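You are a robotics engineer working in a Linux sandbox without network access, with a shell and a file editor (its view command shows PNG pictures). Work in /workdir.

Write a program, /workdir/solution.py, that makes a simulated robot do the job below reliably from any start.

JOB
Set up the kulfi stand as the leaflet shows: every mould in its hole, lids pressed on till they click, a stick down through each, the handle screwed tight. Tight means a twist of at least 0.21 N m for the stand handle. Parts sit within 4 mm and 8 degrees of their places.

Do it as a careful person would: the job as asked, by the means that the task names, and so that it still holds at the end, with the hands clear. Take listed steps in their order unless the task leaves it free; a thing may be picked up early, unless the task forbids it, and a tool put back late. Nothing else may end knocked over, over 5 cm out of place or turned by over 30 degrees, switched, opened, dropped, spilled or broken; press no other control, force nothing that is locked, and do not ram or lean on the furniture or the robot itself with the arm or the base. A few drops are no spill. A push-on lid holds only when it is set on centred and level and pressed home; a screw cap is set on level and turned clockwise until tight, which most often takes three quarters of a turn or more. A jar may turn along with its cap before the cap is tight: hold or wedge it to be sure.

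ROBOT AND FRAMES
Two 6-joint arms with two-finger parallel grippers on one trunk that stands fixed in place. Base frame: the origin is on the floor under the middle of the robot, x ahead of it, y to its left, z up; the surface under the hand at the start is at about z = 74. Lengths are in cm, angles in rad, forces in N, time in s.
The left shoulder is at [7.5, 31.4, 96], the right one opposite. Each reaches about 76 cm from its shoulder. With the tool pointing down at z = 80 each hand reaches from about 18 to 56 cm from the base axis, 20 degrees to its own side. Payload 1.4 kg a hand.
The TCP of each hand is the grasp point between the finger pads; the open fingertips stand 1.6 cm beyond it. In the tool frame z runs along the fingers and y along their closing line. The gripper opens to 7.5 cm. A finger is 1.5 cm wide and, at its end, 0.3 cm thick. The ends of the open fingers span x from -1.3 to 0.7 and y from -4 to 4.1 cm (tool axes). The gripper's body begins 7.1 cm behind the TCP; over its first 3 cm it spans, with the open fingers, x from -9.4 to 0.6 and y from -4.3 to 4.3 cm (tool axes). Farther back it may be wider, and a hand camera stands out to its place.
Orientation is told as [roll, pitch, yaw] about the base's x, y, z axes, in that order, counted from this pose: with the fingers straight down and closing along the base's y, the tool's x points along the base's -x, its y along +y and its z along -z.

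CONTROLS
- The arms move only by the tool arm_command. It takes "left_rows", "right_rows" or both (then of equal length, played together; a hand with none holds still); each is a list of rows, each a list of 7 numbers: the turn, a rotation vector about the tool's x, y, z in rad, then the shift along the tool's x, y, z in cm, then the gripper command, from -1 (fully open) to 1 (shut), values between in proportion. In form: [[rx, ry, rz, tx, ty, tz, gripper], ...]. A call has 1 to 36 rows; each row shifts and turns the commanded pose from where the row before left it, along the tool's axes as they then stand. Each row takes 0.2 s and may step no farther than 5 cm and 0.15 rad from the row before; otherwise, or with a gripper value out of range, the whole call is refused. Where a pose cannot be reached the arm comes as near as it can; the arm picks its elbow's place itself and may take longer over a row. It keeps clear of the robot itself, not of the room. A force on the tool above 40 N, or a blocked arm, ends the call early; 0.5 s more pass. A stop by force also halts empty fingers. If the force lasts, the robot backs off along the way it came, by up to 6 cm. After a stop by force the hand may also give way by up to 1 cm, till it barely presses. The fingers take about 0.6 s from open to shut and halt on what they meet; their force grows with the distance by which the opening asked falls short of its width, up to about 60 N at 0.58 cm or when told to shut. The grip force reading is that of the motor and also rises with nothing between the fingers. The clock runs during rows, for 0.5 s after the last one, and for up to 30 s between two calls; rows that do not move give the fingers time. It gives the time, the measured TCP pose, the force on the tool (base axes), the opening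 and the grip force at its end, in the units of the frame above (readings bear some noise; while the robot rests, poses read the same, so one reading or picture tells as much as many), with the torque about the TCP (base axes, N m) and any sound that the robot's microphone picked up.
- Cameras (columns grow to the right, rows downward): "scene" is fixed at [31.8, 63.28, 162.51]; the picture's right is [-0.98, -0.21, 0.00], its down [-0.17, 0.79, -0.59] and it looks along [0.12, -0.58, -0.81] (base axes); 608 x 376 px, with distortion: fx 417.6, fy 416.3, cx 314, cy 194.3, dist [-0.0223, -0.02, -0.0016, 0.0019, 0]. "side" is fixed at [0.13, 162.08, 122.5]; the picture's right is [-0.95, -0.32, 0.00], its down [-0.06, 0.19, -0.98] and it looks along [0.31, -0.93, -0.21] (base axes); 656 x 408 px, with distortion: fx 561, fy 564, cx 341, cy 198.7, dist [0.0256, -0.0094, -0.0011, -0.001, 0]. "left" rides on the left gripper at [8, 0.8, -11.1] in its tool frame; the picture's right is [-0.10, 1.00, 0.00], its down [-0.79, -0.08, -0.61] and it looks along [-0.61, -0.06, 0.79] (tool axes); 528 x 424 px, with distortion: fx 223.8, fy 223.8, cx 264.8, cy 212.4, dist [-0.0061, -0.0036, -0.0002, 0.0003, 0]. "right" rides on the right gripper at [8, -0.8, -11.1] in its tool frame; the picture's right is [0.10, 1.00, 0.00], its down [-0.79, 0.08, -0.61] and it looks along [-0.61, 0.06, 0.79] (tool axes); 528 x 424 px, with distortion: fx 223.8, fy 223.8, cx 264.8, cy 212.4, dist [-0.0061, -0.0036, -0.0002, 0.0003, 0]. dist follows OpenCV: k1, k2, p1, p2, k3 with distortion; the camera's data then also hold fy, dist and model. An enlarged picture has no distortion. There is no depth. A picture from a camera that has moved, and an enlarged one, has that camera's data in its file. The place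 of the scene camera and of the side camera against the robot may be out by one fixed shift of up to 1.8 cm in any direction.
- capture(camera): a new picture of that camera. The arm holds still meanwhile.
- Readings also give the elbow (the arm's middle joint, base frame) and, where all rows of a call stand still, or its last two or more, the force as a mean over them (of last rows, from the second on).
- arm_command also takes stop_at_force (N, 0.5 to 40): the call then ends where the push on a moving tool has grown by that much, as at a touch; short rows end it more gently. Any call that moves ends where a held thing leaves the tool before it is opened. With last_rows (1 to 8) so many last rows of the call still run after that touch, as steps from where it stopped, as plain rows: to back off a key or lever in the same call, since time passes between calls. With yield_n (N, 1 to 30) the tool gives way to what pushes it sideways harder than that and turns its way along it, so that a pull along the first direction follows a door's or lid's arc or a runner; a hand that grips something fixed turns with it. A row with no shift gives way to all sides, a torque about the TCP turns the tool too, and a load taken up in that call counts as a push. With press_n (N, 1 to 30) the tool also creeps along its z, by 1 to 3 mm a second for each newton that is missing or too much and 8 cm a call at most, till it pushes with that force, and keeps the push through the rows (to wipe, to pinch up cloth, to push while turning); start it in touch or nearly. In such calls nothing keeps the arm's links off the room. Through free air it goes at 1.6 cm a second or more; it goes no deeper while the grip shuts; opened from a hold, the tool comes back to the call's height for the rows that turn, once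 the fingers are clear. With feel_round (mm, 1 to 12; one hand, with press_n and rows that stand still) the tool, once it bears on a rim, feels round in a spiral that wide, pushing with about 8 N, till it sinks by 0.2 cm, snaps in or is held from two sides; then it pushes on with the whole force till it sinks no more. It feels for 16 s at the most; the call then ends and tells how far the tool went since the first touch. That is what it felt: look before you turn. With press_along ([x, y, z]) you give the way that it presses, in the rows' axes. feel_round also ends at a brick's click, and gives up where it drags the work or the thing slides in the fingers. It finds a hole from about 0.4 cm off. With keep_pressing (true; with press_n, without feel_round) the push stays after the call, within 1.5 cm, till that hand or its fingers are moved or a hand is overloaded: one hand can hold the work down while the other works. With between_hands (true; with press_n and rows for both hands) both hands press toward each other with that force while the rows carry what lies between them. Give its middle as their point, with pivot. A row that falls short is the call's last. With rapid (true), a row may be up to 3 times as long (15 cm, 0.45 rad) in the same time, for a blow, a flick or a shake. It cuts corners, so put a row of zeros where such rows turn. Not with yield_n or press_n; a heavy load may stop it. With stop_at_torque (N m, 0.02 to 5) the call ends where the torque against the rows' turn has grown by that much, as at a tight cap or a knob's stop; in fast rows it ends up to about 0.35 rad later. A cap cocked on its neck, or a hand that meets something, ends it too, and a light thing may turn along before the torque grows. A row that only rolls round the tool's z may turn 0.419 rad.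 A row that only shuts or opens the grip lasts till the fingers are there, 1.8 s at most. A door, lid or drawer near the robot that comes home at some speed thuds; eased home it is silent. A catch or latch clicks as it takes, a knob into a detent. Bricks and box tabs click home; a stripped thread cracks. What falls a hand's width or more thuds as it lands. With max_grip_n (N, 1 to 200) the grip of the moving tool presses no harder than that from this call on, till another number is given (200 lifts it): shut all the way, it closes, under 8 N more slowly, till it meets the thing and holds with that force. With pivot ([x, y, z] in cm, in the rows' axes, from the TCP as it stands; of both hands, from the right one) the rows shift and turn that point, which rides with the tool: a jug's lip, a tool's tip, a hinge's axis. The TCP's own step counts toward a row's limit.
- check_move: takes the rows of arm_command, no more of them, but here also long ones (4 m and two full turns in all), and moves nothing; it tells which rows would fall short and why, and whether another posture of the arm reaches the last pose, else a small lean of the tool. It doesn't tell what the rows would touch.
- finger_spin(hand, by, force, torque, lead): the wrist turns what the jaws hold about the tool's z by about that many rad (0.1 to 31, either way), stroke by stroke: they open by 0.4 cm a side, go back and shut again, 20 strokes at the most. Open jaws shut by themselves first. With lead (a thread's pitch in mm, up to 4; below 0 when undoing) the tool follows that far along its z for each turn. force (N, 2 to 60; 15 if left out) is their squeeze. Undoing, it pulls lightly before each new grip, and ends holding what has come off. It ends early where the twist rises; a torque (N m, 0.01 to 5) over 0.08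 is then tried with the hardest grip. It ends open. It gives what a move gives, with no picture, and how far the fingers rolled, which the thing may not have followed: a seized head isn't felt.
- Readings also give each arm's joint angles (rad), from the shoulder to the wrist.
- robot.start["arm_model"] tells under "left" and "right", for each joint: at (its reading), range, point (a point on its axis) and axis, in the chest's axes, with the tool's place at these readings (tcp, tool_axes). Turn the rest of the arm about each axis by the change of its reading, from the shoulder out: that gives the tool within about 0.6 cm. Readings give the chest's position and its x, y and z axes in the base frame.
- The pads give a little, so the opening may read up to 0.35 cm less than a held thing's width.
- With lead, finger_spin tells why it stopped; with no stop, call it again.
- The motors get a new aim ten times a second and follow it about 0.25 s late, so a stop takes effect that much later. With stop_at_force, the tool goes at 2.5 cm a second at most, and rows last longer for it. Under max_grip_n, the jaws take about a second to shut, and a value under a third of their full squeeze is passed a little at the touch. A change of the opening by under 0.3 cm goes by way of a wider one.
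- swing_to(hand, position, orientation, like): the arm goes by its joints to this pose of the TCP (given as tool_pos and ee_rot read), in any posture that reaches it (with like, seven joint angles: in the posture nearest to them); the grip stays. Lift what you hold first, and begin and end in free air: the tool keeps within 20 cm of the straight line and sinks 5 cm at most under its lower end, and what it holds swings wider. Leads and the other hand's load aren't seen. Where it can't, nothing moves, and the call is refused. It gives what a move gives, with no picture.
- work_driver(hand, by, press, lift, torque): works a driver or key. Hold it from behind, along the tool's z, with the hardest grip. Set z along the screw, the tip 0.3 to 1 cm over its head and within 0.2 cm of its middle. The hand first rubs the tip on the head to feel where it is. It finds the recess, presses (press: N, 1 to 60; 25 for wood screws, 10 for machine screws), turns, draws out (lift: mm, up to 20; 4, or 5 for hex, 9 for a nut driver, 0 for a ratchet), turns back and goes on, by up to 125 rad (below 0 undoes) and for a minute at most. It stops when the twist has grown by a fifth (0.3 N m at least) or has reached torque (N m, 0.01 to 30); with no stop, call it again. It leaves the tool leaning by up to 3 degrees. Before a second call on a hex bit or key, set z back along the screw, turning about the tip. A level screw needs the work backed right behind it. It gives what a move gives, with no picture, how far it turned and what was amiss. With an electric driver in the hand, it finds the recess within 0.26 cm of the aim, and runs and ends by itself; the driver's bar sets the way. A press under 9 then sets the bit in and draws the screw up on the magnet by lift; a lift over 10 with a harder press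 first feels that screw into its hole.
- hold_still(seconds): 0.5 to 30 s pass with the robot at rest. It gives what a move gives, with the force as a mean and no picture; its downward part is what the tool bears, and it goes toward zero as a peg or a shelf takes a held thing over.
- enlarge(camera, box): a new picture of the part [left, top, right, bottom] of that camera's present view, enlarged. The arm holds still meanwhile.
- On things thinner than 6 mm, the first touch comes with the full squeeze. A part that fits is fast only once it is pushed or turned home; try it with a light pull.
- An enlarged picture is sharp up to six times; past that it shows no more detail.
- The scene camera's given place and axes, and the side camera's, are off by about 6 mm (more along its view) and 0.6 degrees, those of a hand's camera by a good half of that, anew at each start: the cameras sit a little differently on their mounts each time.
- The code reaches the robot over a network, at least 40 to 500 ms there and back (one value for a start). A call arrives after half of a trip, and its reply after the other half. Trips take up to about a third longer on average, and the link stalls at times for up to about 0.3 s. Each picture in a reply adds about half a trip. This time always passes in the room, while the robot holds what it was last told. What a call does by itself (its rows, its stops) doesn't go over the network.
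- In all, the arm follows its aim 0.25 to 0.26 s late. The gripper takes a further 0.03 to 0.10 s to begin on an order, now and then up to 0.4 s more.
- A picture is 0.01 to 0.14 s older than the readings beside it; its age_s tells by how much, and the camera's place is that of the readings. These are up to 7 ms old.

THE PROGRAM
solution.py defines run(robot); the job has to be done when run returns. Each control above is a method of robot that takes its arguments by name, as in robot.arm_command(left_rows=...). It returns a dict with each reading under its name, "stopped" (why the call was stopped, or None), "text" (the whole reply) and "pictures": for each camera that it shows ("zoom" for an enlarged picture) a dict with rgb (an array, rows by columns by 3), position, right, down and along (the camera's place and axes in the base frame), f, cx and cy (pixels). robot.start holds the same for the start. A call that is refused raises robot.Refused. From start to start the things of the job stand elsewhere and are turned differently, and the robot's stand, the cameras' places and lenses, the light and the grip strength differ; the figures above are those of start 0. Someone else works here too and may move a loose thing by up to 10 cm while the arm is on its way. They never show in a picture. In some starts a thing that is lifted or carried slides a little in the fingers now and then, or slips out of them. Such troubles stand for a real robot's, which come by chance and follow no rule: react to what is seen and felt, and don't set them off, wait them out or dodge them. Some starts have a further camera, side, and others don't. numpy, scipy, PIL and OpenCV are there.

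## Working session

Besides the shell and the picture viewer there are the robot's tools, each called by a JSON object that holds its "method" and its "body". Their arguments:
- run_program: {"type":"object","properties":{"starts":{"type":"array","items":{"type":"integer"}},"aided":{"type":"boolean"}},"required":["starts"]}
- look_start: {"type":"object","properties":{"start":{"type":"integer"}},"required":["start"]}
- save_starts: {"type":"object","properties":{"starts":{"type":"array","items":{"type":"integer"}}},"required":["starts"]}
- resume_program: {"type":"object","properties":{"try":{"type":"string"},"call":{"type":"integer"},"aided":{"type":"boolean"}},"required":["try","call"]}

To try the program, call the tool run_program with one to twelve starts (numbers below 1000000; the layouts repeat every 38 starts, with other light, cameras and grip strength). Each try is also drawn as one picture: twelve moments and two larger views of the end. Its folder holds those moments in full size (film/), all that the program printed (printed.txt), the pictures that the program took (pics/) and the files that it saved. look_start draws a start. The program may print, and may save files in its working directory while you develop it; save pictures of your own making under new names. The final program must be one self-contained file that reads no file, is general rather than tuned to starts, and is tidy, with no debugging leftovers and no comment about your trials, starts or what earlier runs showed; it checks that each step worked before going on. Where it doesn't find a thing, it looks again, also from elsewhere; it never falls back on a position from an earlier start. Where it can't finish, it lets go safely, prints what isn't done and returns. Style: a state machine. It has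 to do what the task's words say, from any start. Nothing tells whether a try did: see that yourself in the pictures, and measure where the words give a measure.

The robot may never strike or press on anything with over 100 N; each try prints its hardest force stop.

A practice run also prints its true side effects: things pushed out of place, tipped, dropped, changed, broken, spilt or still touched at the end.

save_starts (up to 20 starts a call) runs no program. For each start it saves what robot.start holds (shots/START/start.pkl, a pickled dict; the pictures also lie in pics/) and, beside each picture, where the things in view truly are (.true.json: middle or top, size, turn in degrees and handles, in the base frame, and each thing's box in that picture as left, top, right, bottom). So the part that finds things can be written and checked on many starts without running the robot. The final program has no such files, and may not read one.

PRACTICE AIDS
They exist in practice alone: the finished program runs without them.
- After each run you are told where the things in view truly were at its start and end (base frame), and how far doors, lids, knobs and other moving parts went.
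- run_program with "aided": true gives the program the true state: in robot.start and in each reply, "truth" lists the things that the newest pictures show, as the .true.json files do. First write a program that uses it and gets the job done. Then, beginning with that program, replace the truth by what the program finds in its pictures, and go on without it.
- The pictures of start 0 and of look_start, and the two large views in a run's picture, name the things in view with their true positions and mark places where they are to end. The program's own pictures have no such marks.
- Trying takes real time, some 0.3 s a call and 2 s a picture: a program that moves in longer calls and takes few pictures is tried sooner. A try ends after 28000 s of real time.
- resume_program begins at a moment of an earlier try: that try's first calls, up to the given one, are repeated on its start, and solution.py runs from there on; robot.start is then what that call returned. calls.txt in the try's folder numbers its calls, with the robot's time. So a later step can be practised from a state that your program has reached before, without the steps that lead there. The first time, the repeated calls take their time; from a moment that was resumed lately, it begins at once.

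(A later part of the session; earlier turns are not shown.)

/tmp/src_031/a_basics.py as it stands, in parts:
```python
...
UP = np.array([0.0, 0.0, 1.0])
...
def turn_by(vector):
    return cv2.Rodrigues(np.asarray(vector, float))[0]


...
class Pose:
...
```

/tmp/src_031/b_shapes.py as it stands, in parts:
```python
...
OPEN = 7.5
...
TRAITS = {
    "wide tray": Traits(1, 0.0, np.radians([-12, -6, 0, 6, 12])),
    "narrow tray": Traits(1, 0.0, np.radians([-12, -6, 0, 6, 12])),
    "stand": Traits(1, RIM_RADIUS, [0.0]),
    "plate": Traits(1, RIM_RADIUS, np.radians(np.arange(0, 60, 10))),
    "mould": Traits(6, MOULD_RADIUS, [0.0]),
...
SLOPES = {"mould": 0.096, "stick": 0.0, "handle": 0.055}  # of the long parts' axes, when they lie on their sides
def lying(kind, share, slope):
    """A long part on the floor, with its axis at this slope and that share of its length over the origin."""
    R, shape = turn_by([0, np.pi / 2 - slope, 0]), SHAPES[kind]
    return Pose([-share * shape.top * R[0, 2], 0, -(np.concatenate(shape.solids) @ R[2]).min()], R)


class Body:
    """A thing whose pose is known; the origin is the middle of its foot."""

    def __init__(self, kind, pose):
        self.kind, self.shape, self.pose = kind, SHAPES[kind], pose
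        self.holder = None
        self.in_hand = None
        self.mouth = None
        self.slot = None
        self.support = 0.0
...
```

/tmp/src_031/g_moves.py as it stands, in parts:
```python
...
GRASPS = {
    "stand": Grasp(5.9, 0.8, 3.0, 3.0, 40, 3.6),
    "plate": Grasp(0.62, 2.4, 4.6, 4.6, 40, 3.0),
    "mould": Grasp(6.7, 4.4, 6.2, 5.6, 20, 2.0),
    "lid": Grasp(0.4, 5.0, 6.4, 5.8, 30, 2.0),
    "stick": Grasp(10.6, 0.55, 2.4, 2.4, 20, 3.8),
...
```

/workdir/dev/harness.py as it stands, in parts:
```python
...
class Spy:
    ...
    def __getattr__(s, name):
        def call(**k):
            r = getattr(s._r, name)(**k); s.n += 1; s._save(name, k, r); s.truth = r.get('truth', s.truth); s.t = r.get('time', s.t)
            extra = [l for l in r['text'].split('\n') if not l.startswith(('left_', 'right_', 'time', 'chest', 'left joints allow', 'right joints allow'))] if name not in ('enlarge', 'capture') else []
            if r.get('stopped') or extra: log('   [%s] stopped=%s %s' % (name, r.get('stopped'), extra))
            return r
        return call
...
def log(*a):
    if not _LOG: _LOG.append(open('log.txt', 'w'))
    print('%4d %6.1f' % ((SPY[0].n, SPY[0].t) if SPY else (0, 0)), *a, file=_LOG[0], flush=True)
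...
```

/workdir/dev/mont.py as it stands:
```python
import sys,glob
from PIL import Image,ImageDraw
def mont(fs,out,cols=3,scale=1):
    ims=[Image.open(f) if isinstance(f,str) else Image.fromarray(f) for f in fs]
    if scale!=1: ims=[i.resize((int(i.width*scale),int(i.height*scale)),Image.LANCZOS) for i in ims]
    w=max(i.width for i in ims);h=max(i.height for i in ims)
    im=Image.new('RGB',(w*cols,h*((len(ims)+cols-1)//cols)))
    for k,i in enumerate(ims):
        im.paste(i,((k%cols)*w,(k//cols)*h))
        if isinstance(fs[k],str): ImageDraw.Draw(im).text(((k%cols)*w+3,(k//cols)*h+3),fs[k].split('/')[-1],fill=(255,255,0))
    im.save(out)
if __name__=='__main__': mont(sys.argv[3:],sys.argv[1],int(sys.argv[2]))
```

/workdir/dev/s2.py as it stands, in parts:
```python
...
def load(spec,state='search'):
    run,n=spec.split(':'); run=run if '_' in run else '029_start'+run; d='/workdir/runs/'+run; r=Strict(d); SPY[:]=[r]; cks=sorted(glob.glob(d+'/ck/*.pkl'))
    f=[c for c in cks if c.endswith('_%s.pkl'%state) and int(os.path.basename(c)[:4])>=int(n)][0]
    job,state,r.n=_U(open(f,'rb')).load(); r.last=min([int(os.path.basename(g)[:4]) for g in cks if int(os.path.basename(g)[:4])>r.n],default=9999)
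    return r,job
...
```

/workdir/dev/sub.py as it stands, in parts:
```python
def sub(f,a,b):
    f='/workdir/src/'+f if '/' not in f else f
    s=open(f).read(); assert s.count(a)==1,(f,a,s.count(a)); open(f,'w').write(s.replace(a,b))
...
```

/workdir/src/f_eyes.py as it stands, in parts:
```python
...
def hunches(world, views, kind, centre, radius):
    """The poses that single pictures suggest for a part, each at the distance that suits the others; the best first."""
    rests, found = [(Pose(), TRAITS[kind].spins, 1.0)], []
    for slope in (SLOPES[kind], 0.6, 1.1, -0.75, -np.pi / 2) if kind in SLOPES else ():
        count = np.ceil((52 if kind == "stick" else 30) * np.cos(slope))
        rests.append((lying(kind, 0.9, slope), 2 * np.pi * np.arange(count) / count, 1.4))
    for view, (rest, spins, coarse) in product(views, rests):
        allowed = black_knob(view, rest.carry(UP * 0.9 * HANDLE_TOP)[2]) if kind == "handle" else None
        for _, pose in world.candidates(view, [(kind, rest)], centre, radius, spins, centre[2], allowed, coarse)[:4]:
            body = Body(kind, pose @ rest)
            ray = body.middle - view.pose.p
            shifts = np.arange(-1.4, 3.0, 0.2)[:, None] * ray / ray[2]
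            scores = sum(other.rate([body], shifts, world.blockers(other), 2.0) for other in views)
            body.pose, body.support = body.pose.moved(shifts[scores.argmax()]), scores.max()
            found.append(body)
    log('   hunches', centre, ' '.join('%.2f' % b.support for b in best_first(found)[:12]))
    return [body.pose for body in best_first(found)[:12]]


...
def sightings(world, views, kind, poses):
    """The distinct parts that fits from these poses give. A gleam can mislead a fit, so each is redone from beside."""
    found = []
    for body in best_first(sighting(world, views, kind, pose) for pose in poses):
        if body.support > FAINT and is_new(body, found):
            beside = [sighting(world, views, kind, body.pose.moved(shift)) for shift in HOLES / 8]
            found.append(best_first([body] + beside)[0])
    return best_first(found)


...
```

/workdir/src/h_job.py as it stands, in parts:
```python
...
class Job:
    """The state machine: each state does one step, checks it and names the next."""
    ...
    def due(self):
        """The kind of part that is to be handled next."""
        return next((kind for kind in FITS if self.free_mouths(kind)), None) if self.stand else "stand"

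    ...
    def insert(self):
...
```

```bash
cd /workdir; cat src/d_hand.py; ls runs/033_start115/pics | head -80; nproc
```

```text
# ---------------------------------------------------------------- arms

class Hand:
    """One arm. Its frame lies between the fingertips, with the tool's axes.

    errors: joint zeros (6), sag (3), foot shift (3) and lean (2), camera shift (3) and
    turn (3), and a remainder (6) that holds only near the present pose.
    """
    JOINTS = [0, 1, 3, 4, 5, 6]
    STIFFNESS = np.array([80.0, 78.0, 85.0, 13.0, 10.0, 10.0])
    DOUBT = np.r_[0.008, 0.012, 0.008, 0.05, 0.025, 0.04, [0.012] * 3, 1.2, 0.7, 0.5, [0.012] * 2,
                  [0.35] * 3, [0.006] * 3, [0.06] * 3, [0.0025] * 3]

    def __init__(self, robot, side):
        self.robot, self.side, self.partner = robot, side, None
        start = robot.start
        model = start["arm_model"][side]
        chest = Pose(start["chest position"], np.array(start["chest axes"]).T)
        self.q0 = np.array(model["at"])[self.JOINTS]
        self.limits = np.array(model["range"])[self.JOINTS]
        self.hinges = chest.carry(np.array(model["point"])[self.JOINTS])
        self.axes = unit(np.array(model["axis"])[self.JOINTS] @ chest.R.T)
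        self.tool0 = chest @ Pose(model["tcp"], Rotation.from_matrix(np.array(model["tool_axes"]).T).as_matrix())
        self.foot = self.hinges[0]
        self.errors, self.slot = np.zeros(len(self.DOUBT)), None
        self.q, self.load, self.grasp, self.opening, self.travelled = self.q0, None, None, OPEN, 0.0
        self.note(start)
        self.command, self.lead, self.held_width, self.sounds = self.reading, np.zeros(6), 0.0, []
        self.lens = View(start["pictures"][side], self)
        self.mount = self.reading.inverse() @ self.lens.pose
        self.tips = self.mount.inverse() @ Pose(UP * 1.6)

    # -- kinematics

    def forward(self, q):
        """The tool's pose as the motors would read it, and its change with each joint."""
        link, axes, hinges = Pose(), [], []
        for axis, hinge, angle in zip(self.axes, self.hinges, q - self.q0):
            axes.append(link.R @ axis)
            hinges.append(link.carry(hinge))
            link = link @ Pose().turned(axis * angle, hinge)
        tool = link @ self.tool0
        return tool, np.r_[np.cross(axes, tool.p - np.array(hinges)).T, np.array(axes).T]

    def camera(self, q=None):
        """The camera's true pose, and its change with each of the errors."""
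        q, e = self.q if q is None else q, self.errors
        levers = self.forward(q)[1][2, 1:4] / 30
        tool, joints = self.forward(q + e[:6] + np.r_[0, e[6:9] * levers, 0, 0])
        tool = tool.turned(np.r_[e[12:14], 0], self.foot).moved(e[9:12])
        camera = (tool @ Pose(e[14:17], turn_by(e[17:20])) @ self.mount).moved(e[20:23], e[23:26])

        def turns(axes, pivot):
            return np.r_[np.cross(axes.T, camera.p - pivot).T, axes]

        joints = turns(joints[3:], tool.p) + np.r_[joints[:3], np.zeros((3, 6))]
        return camera, np.c_[joints, joints[:, 1:4] * levers, np.eye(6)[:, :3], turns(np.eye(3)[:, :2], self.foot),
                             np.r_[tool.R, np.zeros((3, 3))], turns(tool.R, tool.p), np.eye(6)]

    def frame(self, q=None):
        return self.camera(q)[0] @ self.tips

    def solve(self, goal, pose_at, q=None):
        """Joint angles at which pose_at gives the goal, and what is left over."""
        q = (self.q if q is None else q).copy()
        scale = np.r_[1, 1, 1, 20, 20, 20]
        for _ in range(40):
            gap = pose_at(q).gap_to(goal) * scale
            if length(gap) < 0.004:
                break
            J = self.forward(q)[1] * scale[:, None]
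            step = np.linalg.solve(J.T @ J + 0.1 * np.eye(6), J.T @ gap)
            q += step * min(1.0, 0.3 / np.abs(step).max())
        return q, length(gap)

    def joints_for(self, frame, spare=0.0):
        """Joint angles that put the fingertips at this frame; None if the arm has not so much room to spare."""
        seed = np.array([(bearing(frame.p - self.foot)) * self.axes[0, 2], 0.6, 1.2, 1.0, np.pi / 2, 0.0])
        q, left_over = self.solve(frame, self.frame, seed)
        low, high = self.limits.T.copy()
        low[1:3] = -0.6, 0.4 + spare
        return q if left_over < 0.05 and np.all((q > low + spare) & (q < high - spare)) else None

    def reaches(self, *frames, spare=0.1):
        return all(self.joints_for(frame, spare) is not None for frame in frames)

    def within_reach(self, frame):
        """The frame, leaning out by as much more as the arm needs to get there."""
        side = np.cross(unit(flat(frame.p - self.foot)), UP)
        leaning = (frame.moved(0.0, side * angle) for angle in np.radians([0, 2, 5, 9, 14, 20, -5, -10]))
        return next(filter(self.reaches, leaning), frame)

    def stance(self, point, pitch, turn=0.0):
        """Fingertips at a point, leaning out by pitch, turned from the arm's own heading by turn."""
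        azimuth = bearing(np.asarray(point) - self.foot) + turn
        return Pose(point, turn_by(UP * azimuth) @ turn_by([0, -pitch, 0]) @ TOOL_DOWN)

    def bodies(self):
        frame = self.frame()
        return [Body("palm", frame)] + [
            Body(name, frame @ Pose([0, side * self.width / 2, 0])) for name, side in (("finger-", -1), ("finger+", 1))]

    # -- readings

    def note(self, reply):
        turn = Rotation.from_euler("xyz", reply[self.side + "_ee_rot"]).as_matrix()
        self.q = np.array(reply[self.side + "_joint angles"])[self.JOINTS]
        self.read(Pose(reply[self.side + "_tool_pos"], turn @ TOOL_DOWN))
        self.width = reply[self.side + "_gripper_width"]
        self.force = np.array(reply[self.side + "_contact_force"])
        self.torque = np.array(reply[self.side + "_ft_torque"])
        self.reply = reply  # DEV

    def read(self, tool):
        self.reading = tool
        self.q = self.solve(tool, lambda q: self.forward(q)[0])[0]
        if self.load:
            self.load.pose = self.frame() @ self.load.in_hand

    def picture(self, points=None, most=6.0):
        """A picture; with points, enlarged to the part that shows them."""
        if points is None:
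            picture = self.robot.capture(camera=self.side)["pictures"][self.side]
        else:
            self.lens.pose = self.camera()[0]
            uv, size = self.lens.pixels(np.asarray(points)), self.lens.size
            half = size / 2 * np.clip((np.ptp(uv, axis=0) / size).max(), 1 / most, 1.0)
            middle = np.clip((uv.min(0) + uv.max(0)) / 2, half, size - half)
            box = [int(v) for v in np.r_[np.ceil(middle - half), np.floor(middle + half)]]
            picture = self.robot.enlarge(camera=self.side, box=box)["pictures"]["zoom"]
        view = View(picture, self)
        drift = self.mount.gap_to(self.reading.inverse() @ view.pose) / 2
        self.mount = self.mount.moved(drift[:3], drift[3:])
        self.read(view.pose @ self.mount.inverse())
        return view

    # -- motion

    def rows_to(self, tools, step, turn, pause):
        """Rows along straight lines through these poses, each with the pose that it ends at."""
        here = self.command
        for tool, stride in zip(tools, np.broadcast_to(step, len(tools))):
            gap = here.gap_to(tool)
            count = int(max(np.ceil(length(gap[:3]) / stride), np.ceil(length(gap[3:]) / turn), 1))
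            self.travelled += length(gap[:3]) + 20 * length(gap[3:])
            for _ in range(count):
                row = np.r_[gap[3:] @ here.R, gap[:3] @ here.R] / count
                here = here.moved(gap[:3] / count, gap[3:] / count)
                yield row, here
            yield from [(np.zeros(6), here)] * pause

    def play(self, tools, step=3.0, turn=0.12, pause=0, rest=0, **options):
        """Commands the tool through these poses, as the motors read them."""
        grip = float(np.clip(1 - 2 * self.opening / OPEN, -1, 1))
        plan = list(self.rows_to(tools, step, turn, pause))
        plan += [(np.zeros(6), plan[-1][1] if plan else self.command)] * rest
        for first in range(0, len(plan), 36):
            rows, poses = zip(*plan[first:first + 36])
            rows = [[*map(float, row), grip] for row in rows]
            reply = self.robot.arm_command(**{self.side + "_rows": rows}, **options)
            cut_short = reply["stopped"] or "out of reach" in reply["text"]
            self.take_in(reply, None if cut_short or "press_n" in options else poses[-1])
            if cut_short:
                break
        return reply

    def take_in(self, reply, command=None):
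        self.note(reply)
        self.partner.note(reply)
        self.command = command or self.reading
        self.sounds += [line for line in reply["text"].splitlines() if line.startswith("heard")]
        if self.load and self.width < 0.9 * self.held_width - 0.2:
            log('   SLIP', self.load.kind, self.load.p, self.width, self.held_width)
            raise Slip(f"the {self.load.kind} slipped out of the {self.side} hand")

    def astray(self):
        """In free air: whether the robot's aim has parted from the sum of the rows, as after a row that fell short."""
        gap = self.command.gap_to(self.reading)
        return length(gap[:3]) > 1.0 or length(gap[3:]) > 0.035

    def joints(self, frame):
        q = self.joints_for(frame)
        if q is None:
            raise Trouble(f"the {self.side} hand cannot reach {frame.p.round(1)}")
        return q

    def tool_at(self, q):
        return self.forward(q + self.lead)[0]

    def go(self, *frames, **options):
        return self.play([self.tool_at(self.joints(frame)) for frame in frames], **options)

    def settle(self, frame, via=()):
        """Leads the soft joints until the hand is at the frame; gives how far off it still is."""
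        q = self.joints(frame)
        way = [self.joints(corner) for corner in via]
        for _ in range(7):
            self.play([self.tool_at(corner) for corner in (*way, q)], step=1.0)
            way, miss = [], frame.p - self.frame().p
            log('     settle', miss, self.lead * 1000)
            if length(miss[:2]) < 0.12 and abs(miss[2]) < 0.15 or length(miss) > 1.0:
                break
            self.lead = np.clip(self.lead + 0.65 * (q - self.q), -0.04, 0.04)
        return length(miss)

    def lower(self, frame, height, within):
        """Brings the load's foot down to this height over where the frame has it, and in line with that.

        The joints' friction changes side at every reversal, so the hand is only steered while it sinks.
        """
        foot, rises = self.load.in_hand.p, 0
        for _ in range(20):
            miss = self.load.p - frame.carry(foot)
            log('     lower', miss, self.lead * 1000)
            aims = self.solve(self.command, lambda q: self.forward(q)[0])[0]
            self.lead = np.clip(aims - 0.65 * self.q - 0.35 * self.joints(frame.moved(UP * miss[2])), -0.05, 0.05)
            if miss[2] > height + 0.1:
                self.go(frame.moved(UP * min(miss[2] - 0.28, 0.8 + 0.2 * miss[2])), step=0.7)
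            elif length(miss[:2]) > within and rises < 2:
                self.go(frame.moved(UP * (height + 1.5)), frame.moved(UP * (height + 0.6)), step=0.7, pause=1)
                rises += 1
            else:
                return
        raise Trouble(f"the {self.load.kind} does not come down")

    def roll(self, angle, pace, **options):
        """Turns the wrist alone; clockwise from above while the fingers point down."""
        halves = [self.command @ Pose(R=turn_by(UP * angle * share)) for share in (0.5, 1.0)]
        return self.play(halves, turn=pace, **options)

    def press(self, q, newtons):
        """Aims past the joint angles q by just what the soft joints need to push straight down."""
        levers = self.forward(q)[1][2] / 100
        self.play([self.forward(q - newtons * levers / self.STIFFNESS)[0]], step=0.6, turn=0.04, rest=1)

    def grip(self, opening, force=None):
        self.opening = opening
        self.play([], rest=2, **({"max_grip_n": force} if force else {}))
000_left.json
000_left.png
000_right.json
000_right.png
000_scene.json
000_scene.png
000_side.json
000_side.png
003_right.json
003_right.png
006_right.json
006_right.png
008_right.json
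008_right.png
011_right.json
011_right.png
016_left.json
016_left.png
019_left.json
019_left.png
021_left.json
021_left.png
024_left.json
024_left.png
029_zoom.json
029_zoom.png
036_zoom.json
036_zoom.png
041_zoom.json
041_zoom.png
046_zoom.json
046_zoom.png
059_right.json
059_right.png
060_left.json
060_left.png
061_zoom.json
061_zoom.png
062_zoom.json
062_zoom.png
065_right.json
065_right.png
066_zoom.json
066_zoom.png
069_right.json
069_right.png
070_zoom.json
070_zoom.png
073_right.json
073_right.png
074_left.json
074_left.png
075_zoom.json
075_zoom.png
076_zoom.json
076_zoom.png
078_right.json
078_right.png
079_zoom.json
079_zoom.png
082_right.json
082_right.png
083_zoom.json
083_zoom.png
086_right.json
086_right.png
087_left.json
087_left.png
088_zoom.json
088_zoom.png
089_zoom.json
089_zoom.png
091_right.json
091_right.png
092_zoom.json
092_zoom.png
095_right.json
095_right.png
096_zoom.json
096_zoom.png
2
```

```bash
cd /workdir; cat dev/harness.py dev/drive.py dev/replay.py; echo -----; cat dev/drop.py; echo ----; cat dev/restate.py; cd runs/033_start115/pics; python /workdir/dev/mont.py /tmp/p115.png 4 059_right.png 060_left.png 061_zoom.png 062_zoom.png 065_right.png 066_zoom.png 069_right.png 070_zoom.png
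```

```text
# ======== development harness ========
import pickle as _pk, time as _tm, os as _os
np.set_printoptions(precision=2, suppress=True, linewidth=220)
class Spy:
    def __init__(s, robot):
        s._r = robot; s.start = robot.start; s.Refused = robot.Refused; s.n = 0; s.truth = robot.start.get('truth'); s.t = 0
        s.f = open('calls.pkl', 'wb'); s._save('start', {}, robot.start)
    def _save(s, name, k, r):
        q = dict(r)
        if name != 'start': q['pictures'] = {c: {a: b for a, b in p.items() if a != 'rgb'} for c, p in r.get('pictures', {}).items()}
        _pk.dump((name, k, q), s.f); s.f.flush()
    def __getattr__(s, name):
        def call(**k):
            r = getattr(s._r, name)(**k); s.n += 1; s._save(name, k, r); s.truth = r.get('truth', s.truth); s.t = r.get('time', s.t)
            extra = [l for l in r['text'].split('\n') if not l.startswith(('left_', 'right_', 'time', 'chest', 'left joints allow', 'right joints allow'))] if name not in ('enlarge', 'capture') else []
            if r.get('stopped') or extra: log('   [%s] stopped=%s %s' % (name, r.get('stopped'), extra))
            return r
        return call
_LOG = []; SPY = []
def log(*a):
    if not _LOG: _LOG.append(open('log.txt', 'w'))
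    print('%4d %6.1f' % ((SPY[0].n, SPY[0].t) if SPY else (0, 0)), *a, file=_LOG[0], flush=True)
def overlay(world, view, bodies=None, scale=1):
    im = cv2.resize(view.rgb, None, fx=scale, fy=scale, interpolation=cv2.INTER_CUBIC)
    m = view.marks(world.bodies if bodies is None else bodies, world.blockers(view))
    for u in m.uv:
        x, y = np.round((u + .5) * scale - .5).astype(int); im[max(y - (scale > 1), 0):y + 1, max(x - (scale > 1), 0):x + 1] = (255, 0, 0)
    return im
_fit = World.fit
def _fit_spy(self, views, bodies=None, **k):
    _fit(self, views, bodies, **k)
    if SPY:
        _os.makedirs('ov', exist_ok=True)
        cv2.imwrite('ov/%04d.jpg' % SPY[0].n, np.hstack([overlay(self, v, bodies)[:424, :, ::-1] for v in views]), [cv2.IMWRITE_JPEG_QUALITY, 88, cv2.IMWRITE_JPEG_SAMPLING_FACTOR, cv2.IMWRITE_JPEG_SAMPLING_FACTOR_444])
World.fit = _fit_spy

class _P(_pk.Pickler):
    def persistent_id(s, o):
        if isinstance(o, Spy): return ('robot',)
        if isinstance(o, Shape): return ('shape', [k for k, v in SHAPES.items() if v is o][0])
        if isinstance(o, type) and globals().get(o.__name__) is o: return ('class', o.__name__)
        if isinstance(o, dict) and 'pictures' in o: return ('dict', {k: v for k, v in o.items() if k != 'pictures'})
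        if isinstance(o, np.ndarray) and o.ndim == 3 and o.size > 1e5: return ('none',)
    def reducer_override(s, o):
        if type(o).__name__ in ('Job', 'Hand', 'World', 'Body', 'Pose', 'View'): return (type(o), (), dict(o.__dict__)) if False else (object.__new__, (type(o),), dict(o.__dict__))
        return NotImplemented
class _U(_pk.Unpickler):
    def persistent_load(s, t):
        return {'robot': lambda: SPY[0], 'shape': lambda: SHAPES[t[1]], 'class': lambda: globals()[t[1]], 'dict': lambda: t[1], 'none': lambda: None}[t[0]]()
def checkpoint(job, state):
    _os.makedirs('ck', exist_ok=True)
    try:
        with open('ck/%04d_%s.pkl' % (SPY[0].n, state), 'wb') as f: _P(f).dump((job, state, SPY[0].n))
    except Exception as e: log('NO CHECKPOINT', repr(e))
    log('== STATE', state)
def run(robot):
    import traceback, io, base64
    robot = Spy(robot); SPY.append(robot)
    if RESUME:
        job, state, robot.n = _U(io.BytesIO(base64.b64decode(RESUME))).load(); state = STATE or state
    else:
        job, state = Job(robot), 'survey'
    try:
        while state != 'done' and state != STOP:
            checkpoint(job, state)
            state = job.step(state) if hasattr(job, 'step') else getattr(job, state)()
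        checkpoint(job, state)
    except Exception:
        log(traceback.format_exc()); print(traceback.format_exc()[-600:])
import sys,glob,pickle,time,os
import numpy as np
from PIL import Image
def load_calls(d):
    f=open(d+'/calls.pkl','rb'); C=[]
    while True:
        try: C.append(pickle.load(f))
        except EOFError: break
    pics=sorted([p for p in glob.glob(d+'/pics/*.png') if not os.path.basename(p).startswith('000_')],key=lambda p:int(os.path.basename(p).split('_')[0])); i=0
    for name,k,r in C[1:]:
        for c,p in r.get('pictures',{}).items():
            p['file']=pics[i] if i<len(pics) else None; i+=1
    return C
def with_rgb(r):
    for p in r.get('pictures',{}).values():
        if 'rgb' not in p: p['rgb']=np.array(Image.open(p['file']).convert('RGB'))
    return r
class Loose:
    """replays by pictures"""
    class Refused(Exception): pass
    def __init__(s,d): s.C=load_calls(d); s.start=s.C[0][2]; s.i=1
    def nxt(s):
        j=s.i
        while j<len(s.C) and s.C[j][0] not in('capture','enlarge'): j+=1
        return j
    def arm_command(s,**k):
        j=s.nxt()-1
        while s.C[j][0] in('capture','enlarge'): j-=1
        return s.C[j][2]
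    def capture(s,**k):
        j=s.nxt(); s.i=j+1; return with_rgb(s.C[j][2])
    enlarge=capture
def source(*extra):
    return ''.join(open(f).read() for f in sorted(glob.glob('/workdir/src/[a-z]_*.py')))+''.join('\n'+open('/workdir/dev/'+e).read() for e in extra)
-----
# practice only: loads are let fall on the way, to exercise the recovery states
CHANCE = {'plate': 0.45, 'mould': 0.35, 'lid': 0.12, 'stick': 0.1, 'handle': 0.85}
STOP = 'reach_knob'
D = {}
_travel = travel
def travel(world, hand, frame):
    if not D:
        D['rng'] = np.random.default_rng(int(abs(hand.robot.start['left_tool_pos'][0]) * 1000) + SEED); D['skip'] = []; D['done'] = []
    if hand.load and D.get('state') == 'aim' and D['job'].failures == 0 and D['rng'].random() < CHANCE[hand.load.kind]:
        D['arm'] = hand
    _travel(world, hand, frame)
def _arm_command(s, **k):
    call = Spy.__getattr__(s, 'arm_command'); hand = D.pop('arm', None) if D else None
    if not hand: return call(**k)
    key = hand.side + '_rows'; rows = k[key]; n = int(D['rng'].integers(2, max(len(rows) - 3, 3)))
    g = 1 - 2 * min(GRASPS[hand.load.kind].width + 1.5, 7.5) / OPEN
    call(**{key: rows[:n] + [r[:6] + [g] for r in rows[n:n + 1]]})
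    r = call(**{key: [[0.0] * 6 + [1.0]] * 3}); log('DEV DROP', hand.load.kind, n, len(rows))
    return dict(r, stopped='dev drop')
Spy.arm_command = _arm_command
_step = Job.step; _free = Job.free_mouths
Job.free_mouths = lambda self, kind: [m for m in _free(self, kind) if m not in D.get('skip', [])]
def step(self, state):
    if D: D['state'] = state; D['job'] = self
    if state == 'give_up' and self.stand and not self.hand.load and self.part.kind in ('mould', 'lid', 'stick'):
        log('DEV GIVE UP', self.part.kind); print('gave up on', self.part.kind); self.failures = 0; self.world.drop(self.part)
        D['skip'].append(self.free_mouths(self.part.kind)[-1]); return 'choose'
    return _step(self, state)
Job.step = step
PATIENCE = 5
SEED = 1
----
```

View /tmp/p115.png

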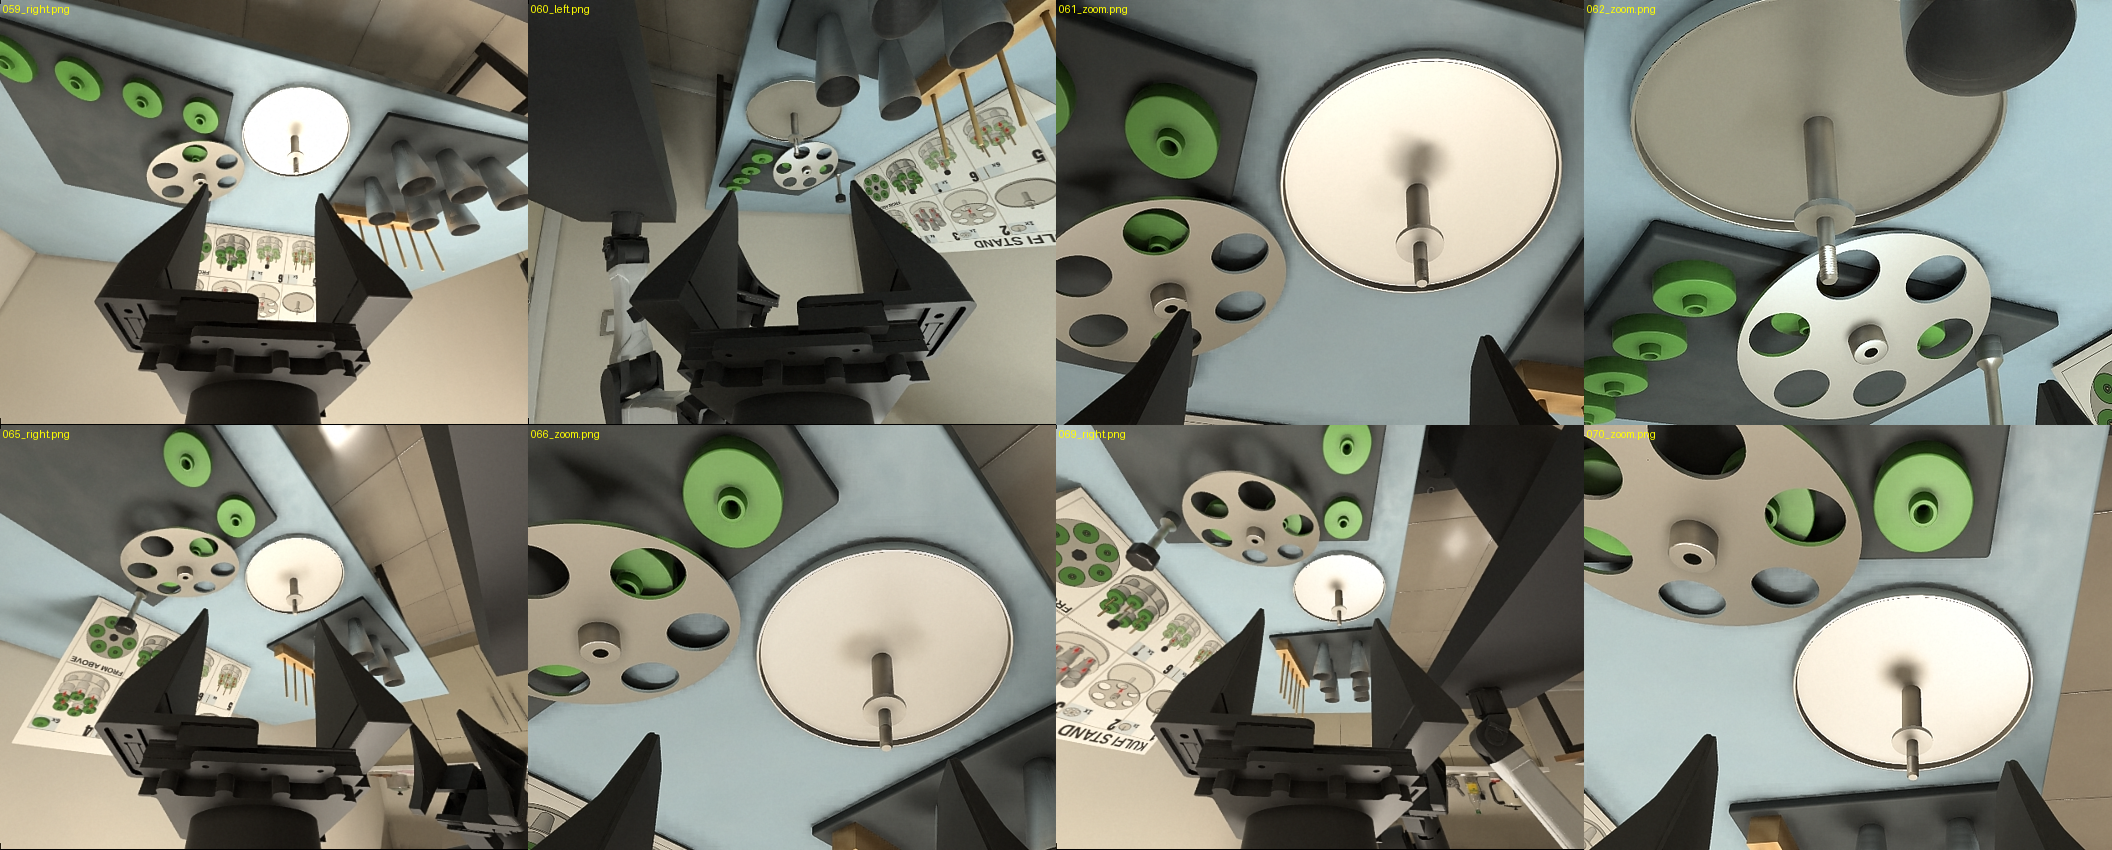

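```bash
cd /workdir; cat dev/sub.py; python - <<'E'
import sys; sys.path.insert(0,'dev')
from sub import sub
sub('src/b_shapes.py','''class Body:
    """A thing whose pose''','''def rests(kind):
    """How a part may come to rest: poses over the floor, each with the headings to try and the search's coarseness."""
    def headings(count):
        return 2 * np.pi * np.arange(np.ceil(count)) / np.ceil(count)

    traits = TRAITS[kind]
    yield Pose(), traits.spins, 1.0
    if kind in SLOPES:
        for slope in (SLOPES[kind], 0.6, 1.1, -0.75, -np.pi / 2):
            yield lying(kind, 0.9, slope), headings((52 if kind == "stick" else 30) * np.cos(slope)), 1.4
    else:
        for tilt, spin in product((0.22, 0.45), traits.spins):
            propped = Pose(UP * traits.radius * np.sin(tilt), turn_by([0, tilt, 0]) @ turn_by(UP * spin))
            yield propped, headings(26 * tilt), 1.4


class Body:
    """A thing whose pose''')
sub('src/f_eyes.py','''    rests, found = [(Pose(), TRAITS[kind].spins, 1.0)], []
    for slope in (SLOPES[kind], 0.6, 1.1, -0.75, -np.pi / 2) if kind in SLOPES else ():
        count = np.ceil((52 if kind == "stick" else 30) * np.cos(slope))
        rests.append((lying(kind, 0.9, slope), 2 * np.pi * np.arange(count) / count, 1.4))
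    for view, (rest, spins, coarse) in product(views, rests):
''','''    found = []
    for view, (rest, spins, coarse) in product(views, rests(kind)):
''')
E
cat > dev/dropp.py <<'E'

# practice only: the plate is let fall on the way, to exercise the recovery states
D = {}
_travel = travel
def travel(world, hand, frame):
    if not D:
        D['rng'] = np.random.default_rng(int(abs(hand.robot.start['left_tool_pos'][0]) * 1000) + 7)
    if hand.load and D.get('state') == 'aim' and D['job'].failures == 0 and hand.load.kind == 'plate' and DROP:
        D['arm'] = hand
    _travel(world, hand, frame)
def _arm_command(s, **k):
    call = Spy.__getattr__(s, 'arm_command'); hand = D.pop('arm', None) if D else None
    if not hand: return call(**k)
    key = hand.side + '_rows'; rows = k[key]; n = int(D['rng'].integers(3, max(len(rows) - 3, 4)))
    g = 1 - 2 * min(GRASPS[hand.load.kind].width + 1.5, 7.5) / OPEN
    call(**{key: rows[:n] + [r[:6] + [g] for r in rows[n:n + 1]]})
    r = call(**{key: [[0.0] * 6 + [1.0]] * 3}); log('DEV DROP', hand.load.kind, n, len(rows))
    return dict(r, stopped='dev drop')
Spy.arm_command = _arm_command
_step = Job.step
def step(self, state):
    if D: D['state'] = state; D['job'] = self
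    if state == 'choose' and self.due() == 'mould':
        print('PLATE SEATED'); return 'done'
    return _step(self, state)
Job.step = step
PATIENCE = 5
DROP = True
E
python dev/build.py dropp.py
```

```text
def sub(f,a,b):
    f='/workdir/src/'+f if '/' not in f else f
    s=open(f).read(); assert s.count(a)==1,(f,a,s.count(a)); open(f,'w').write(s.replace(a,b))
def between(f,a,b,new):
    f='/workdir/src/'+f; s=open(f).read(); i=s.index(a); j=s.index(b,i) if b else len(s); open(f,'w').write(s[:i]+new+s[j:])
2066 lines
```

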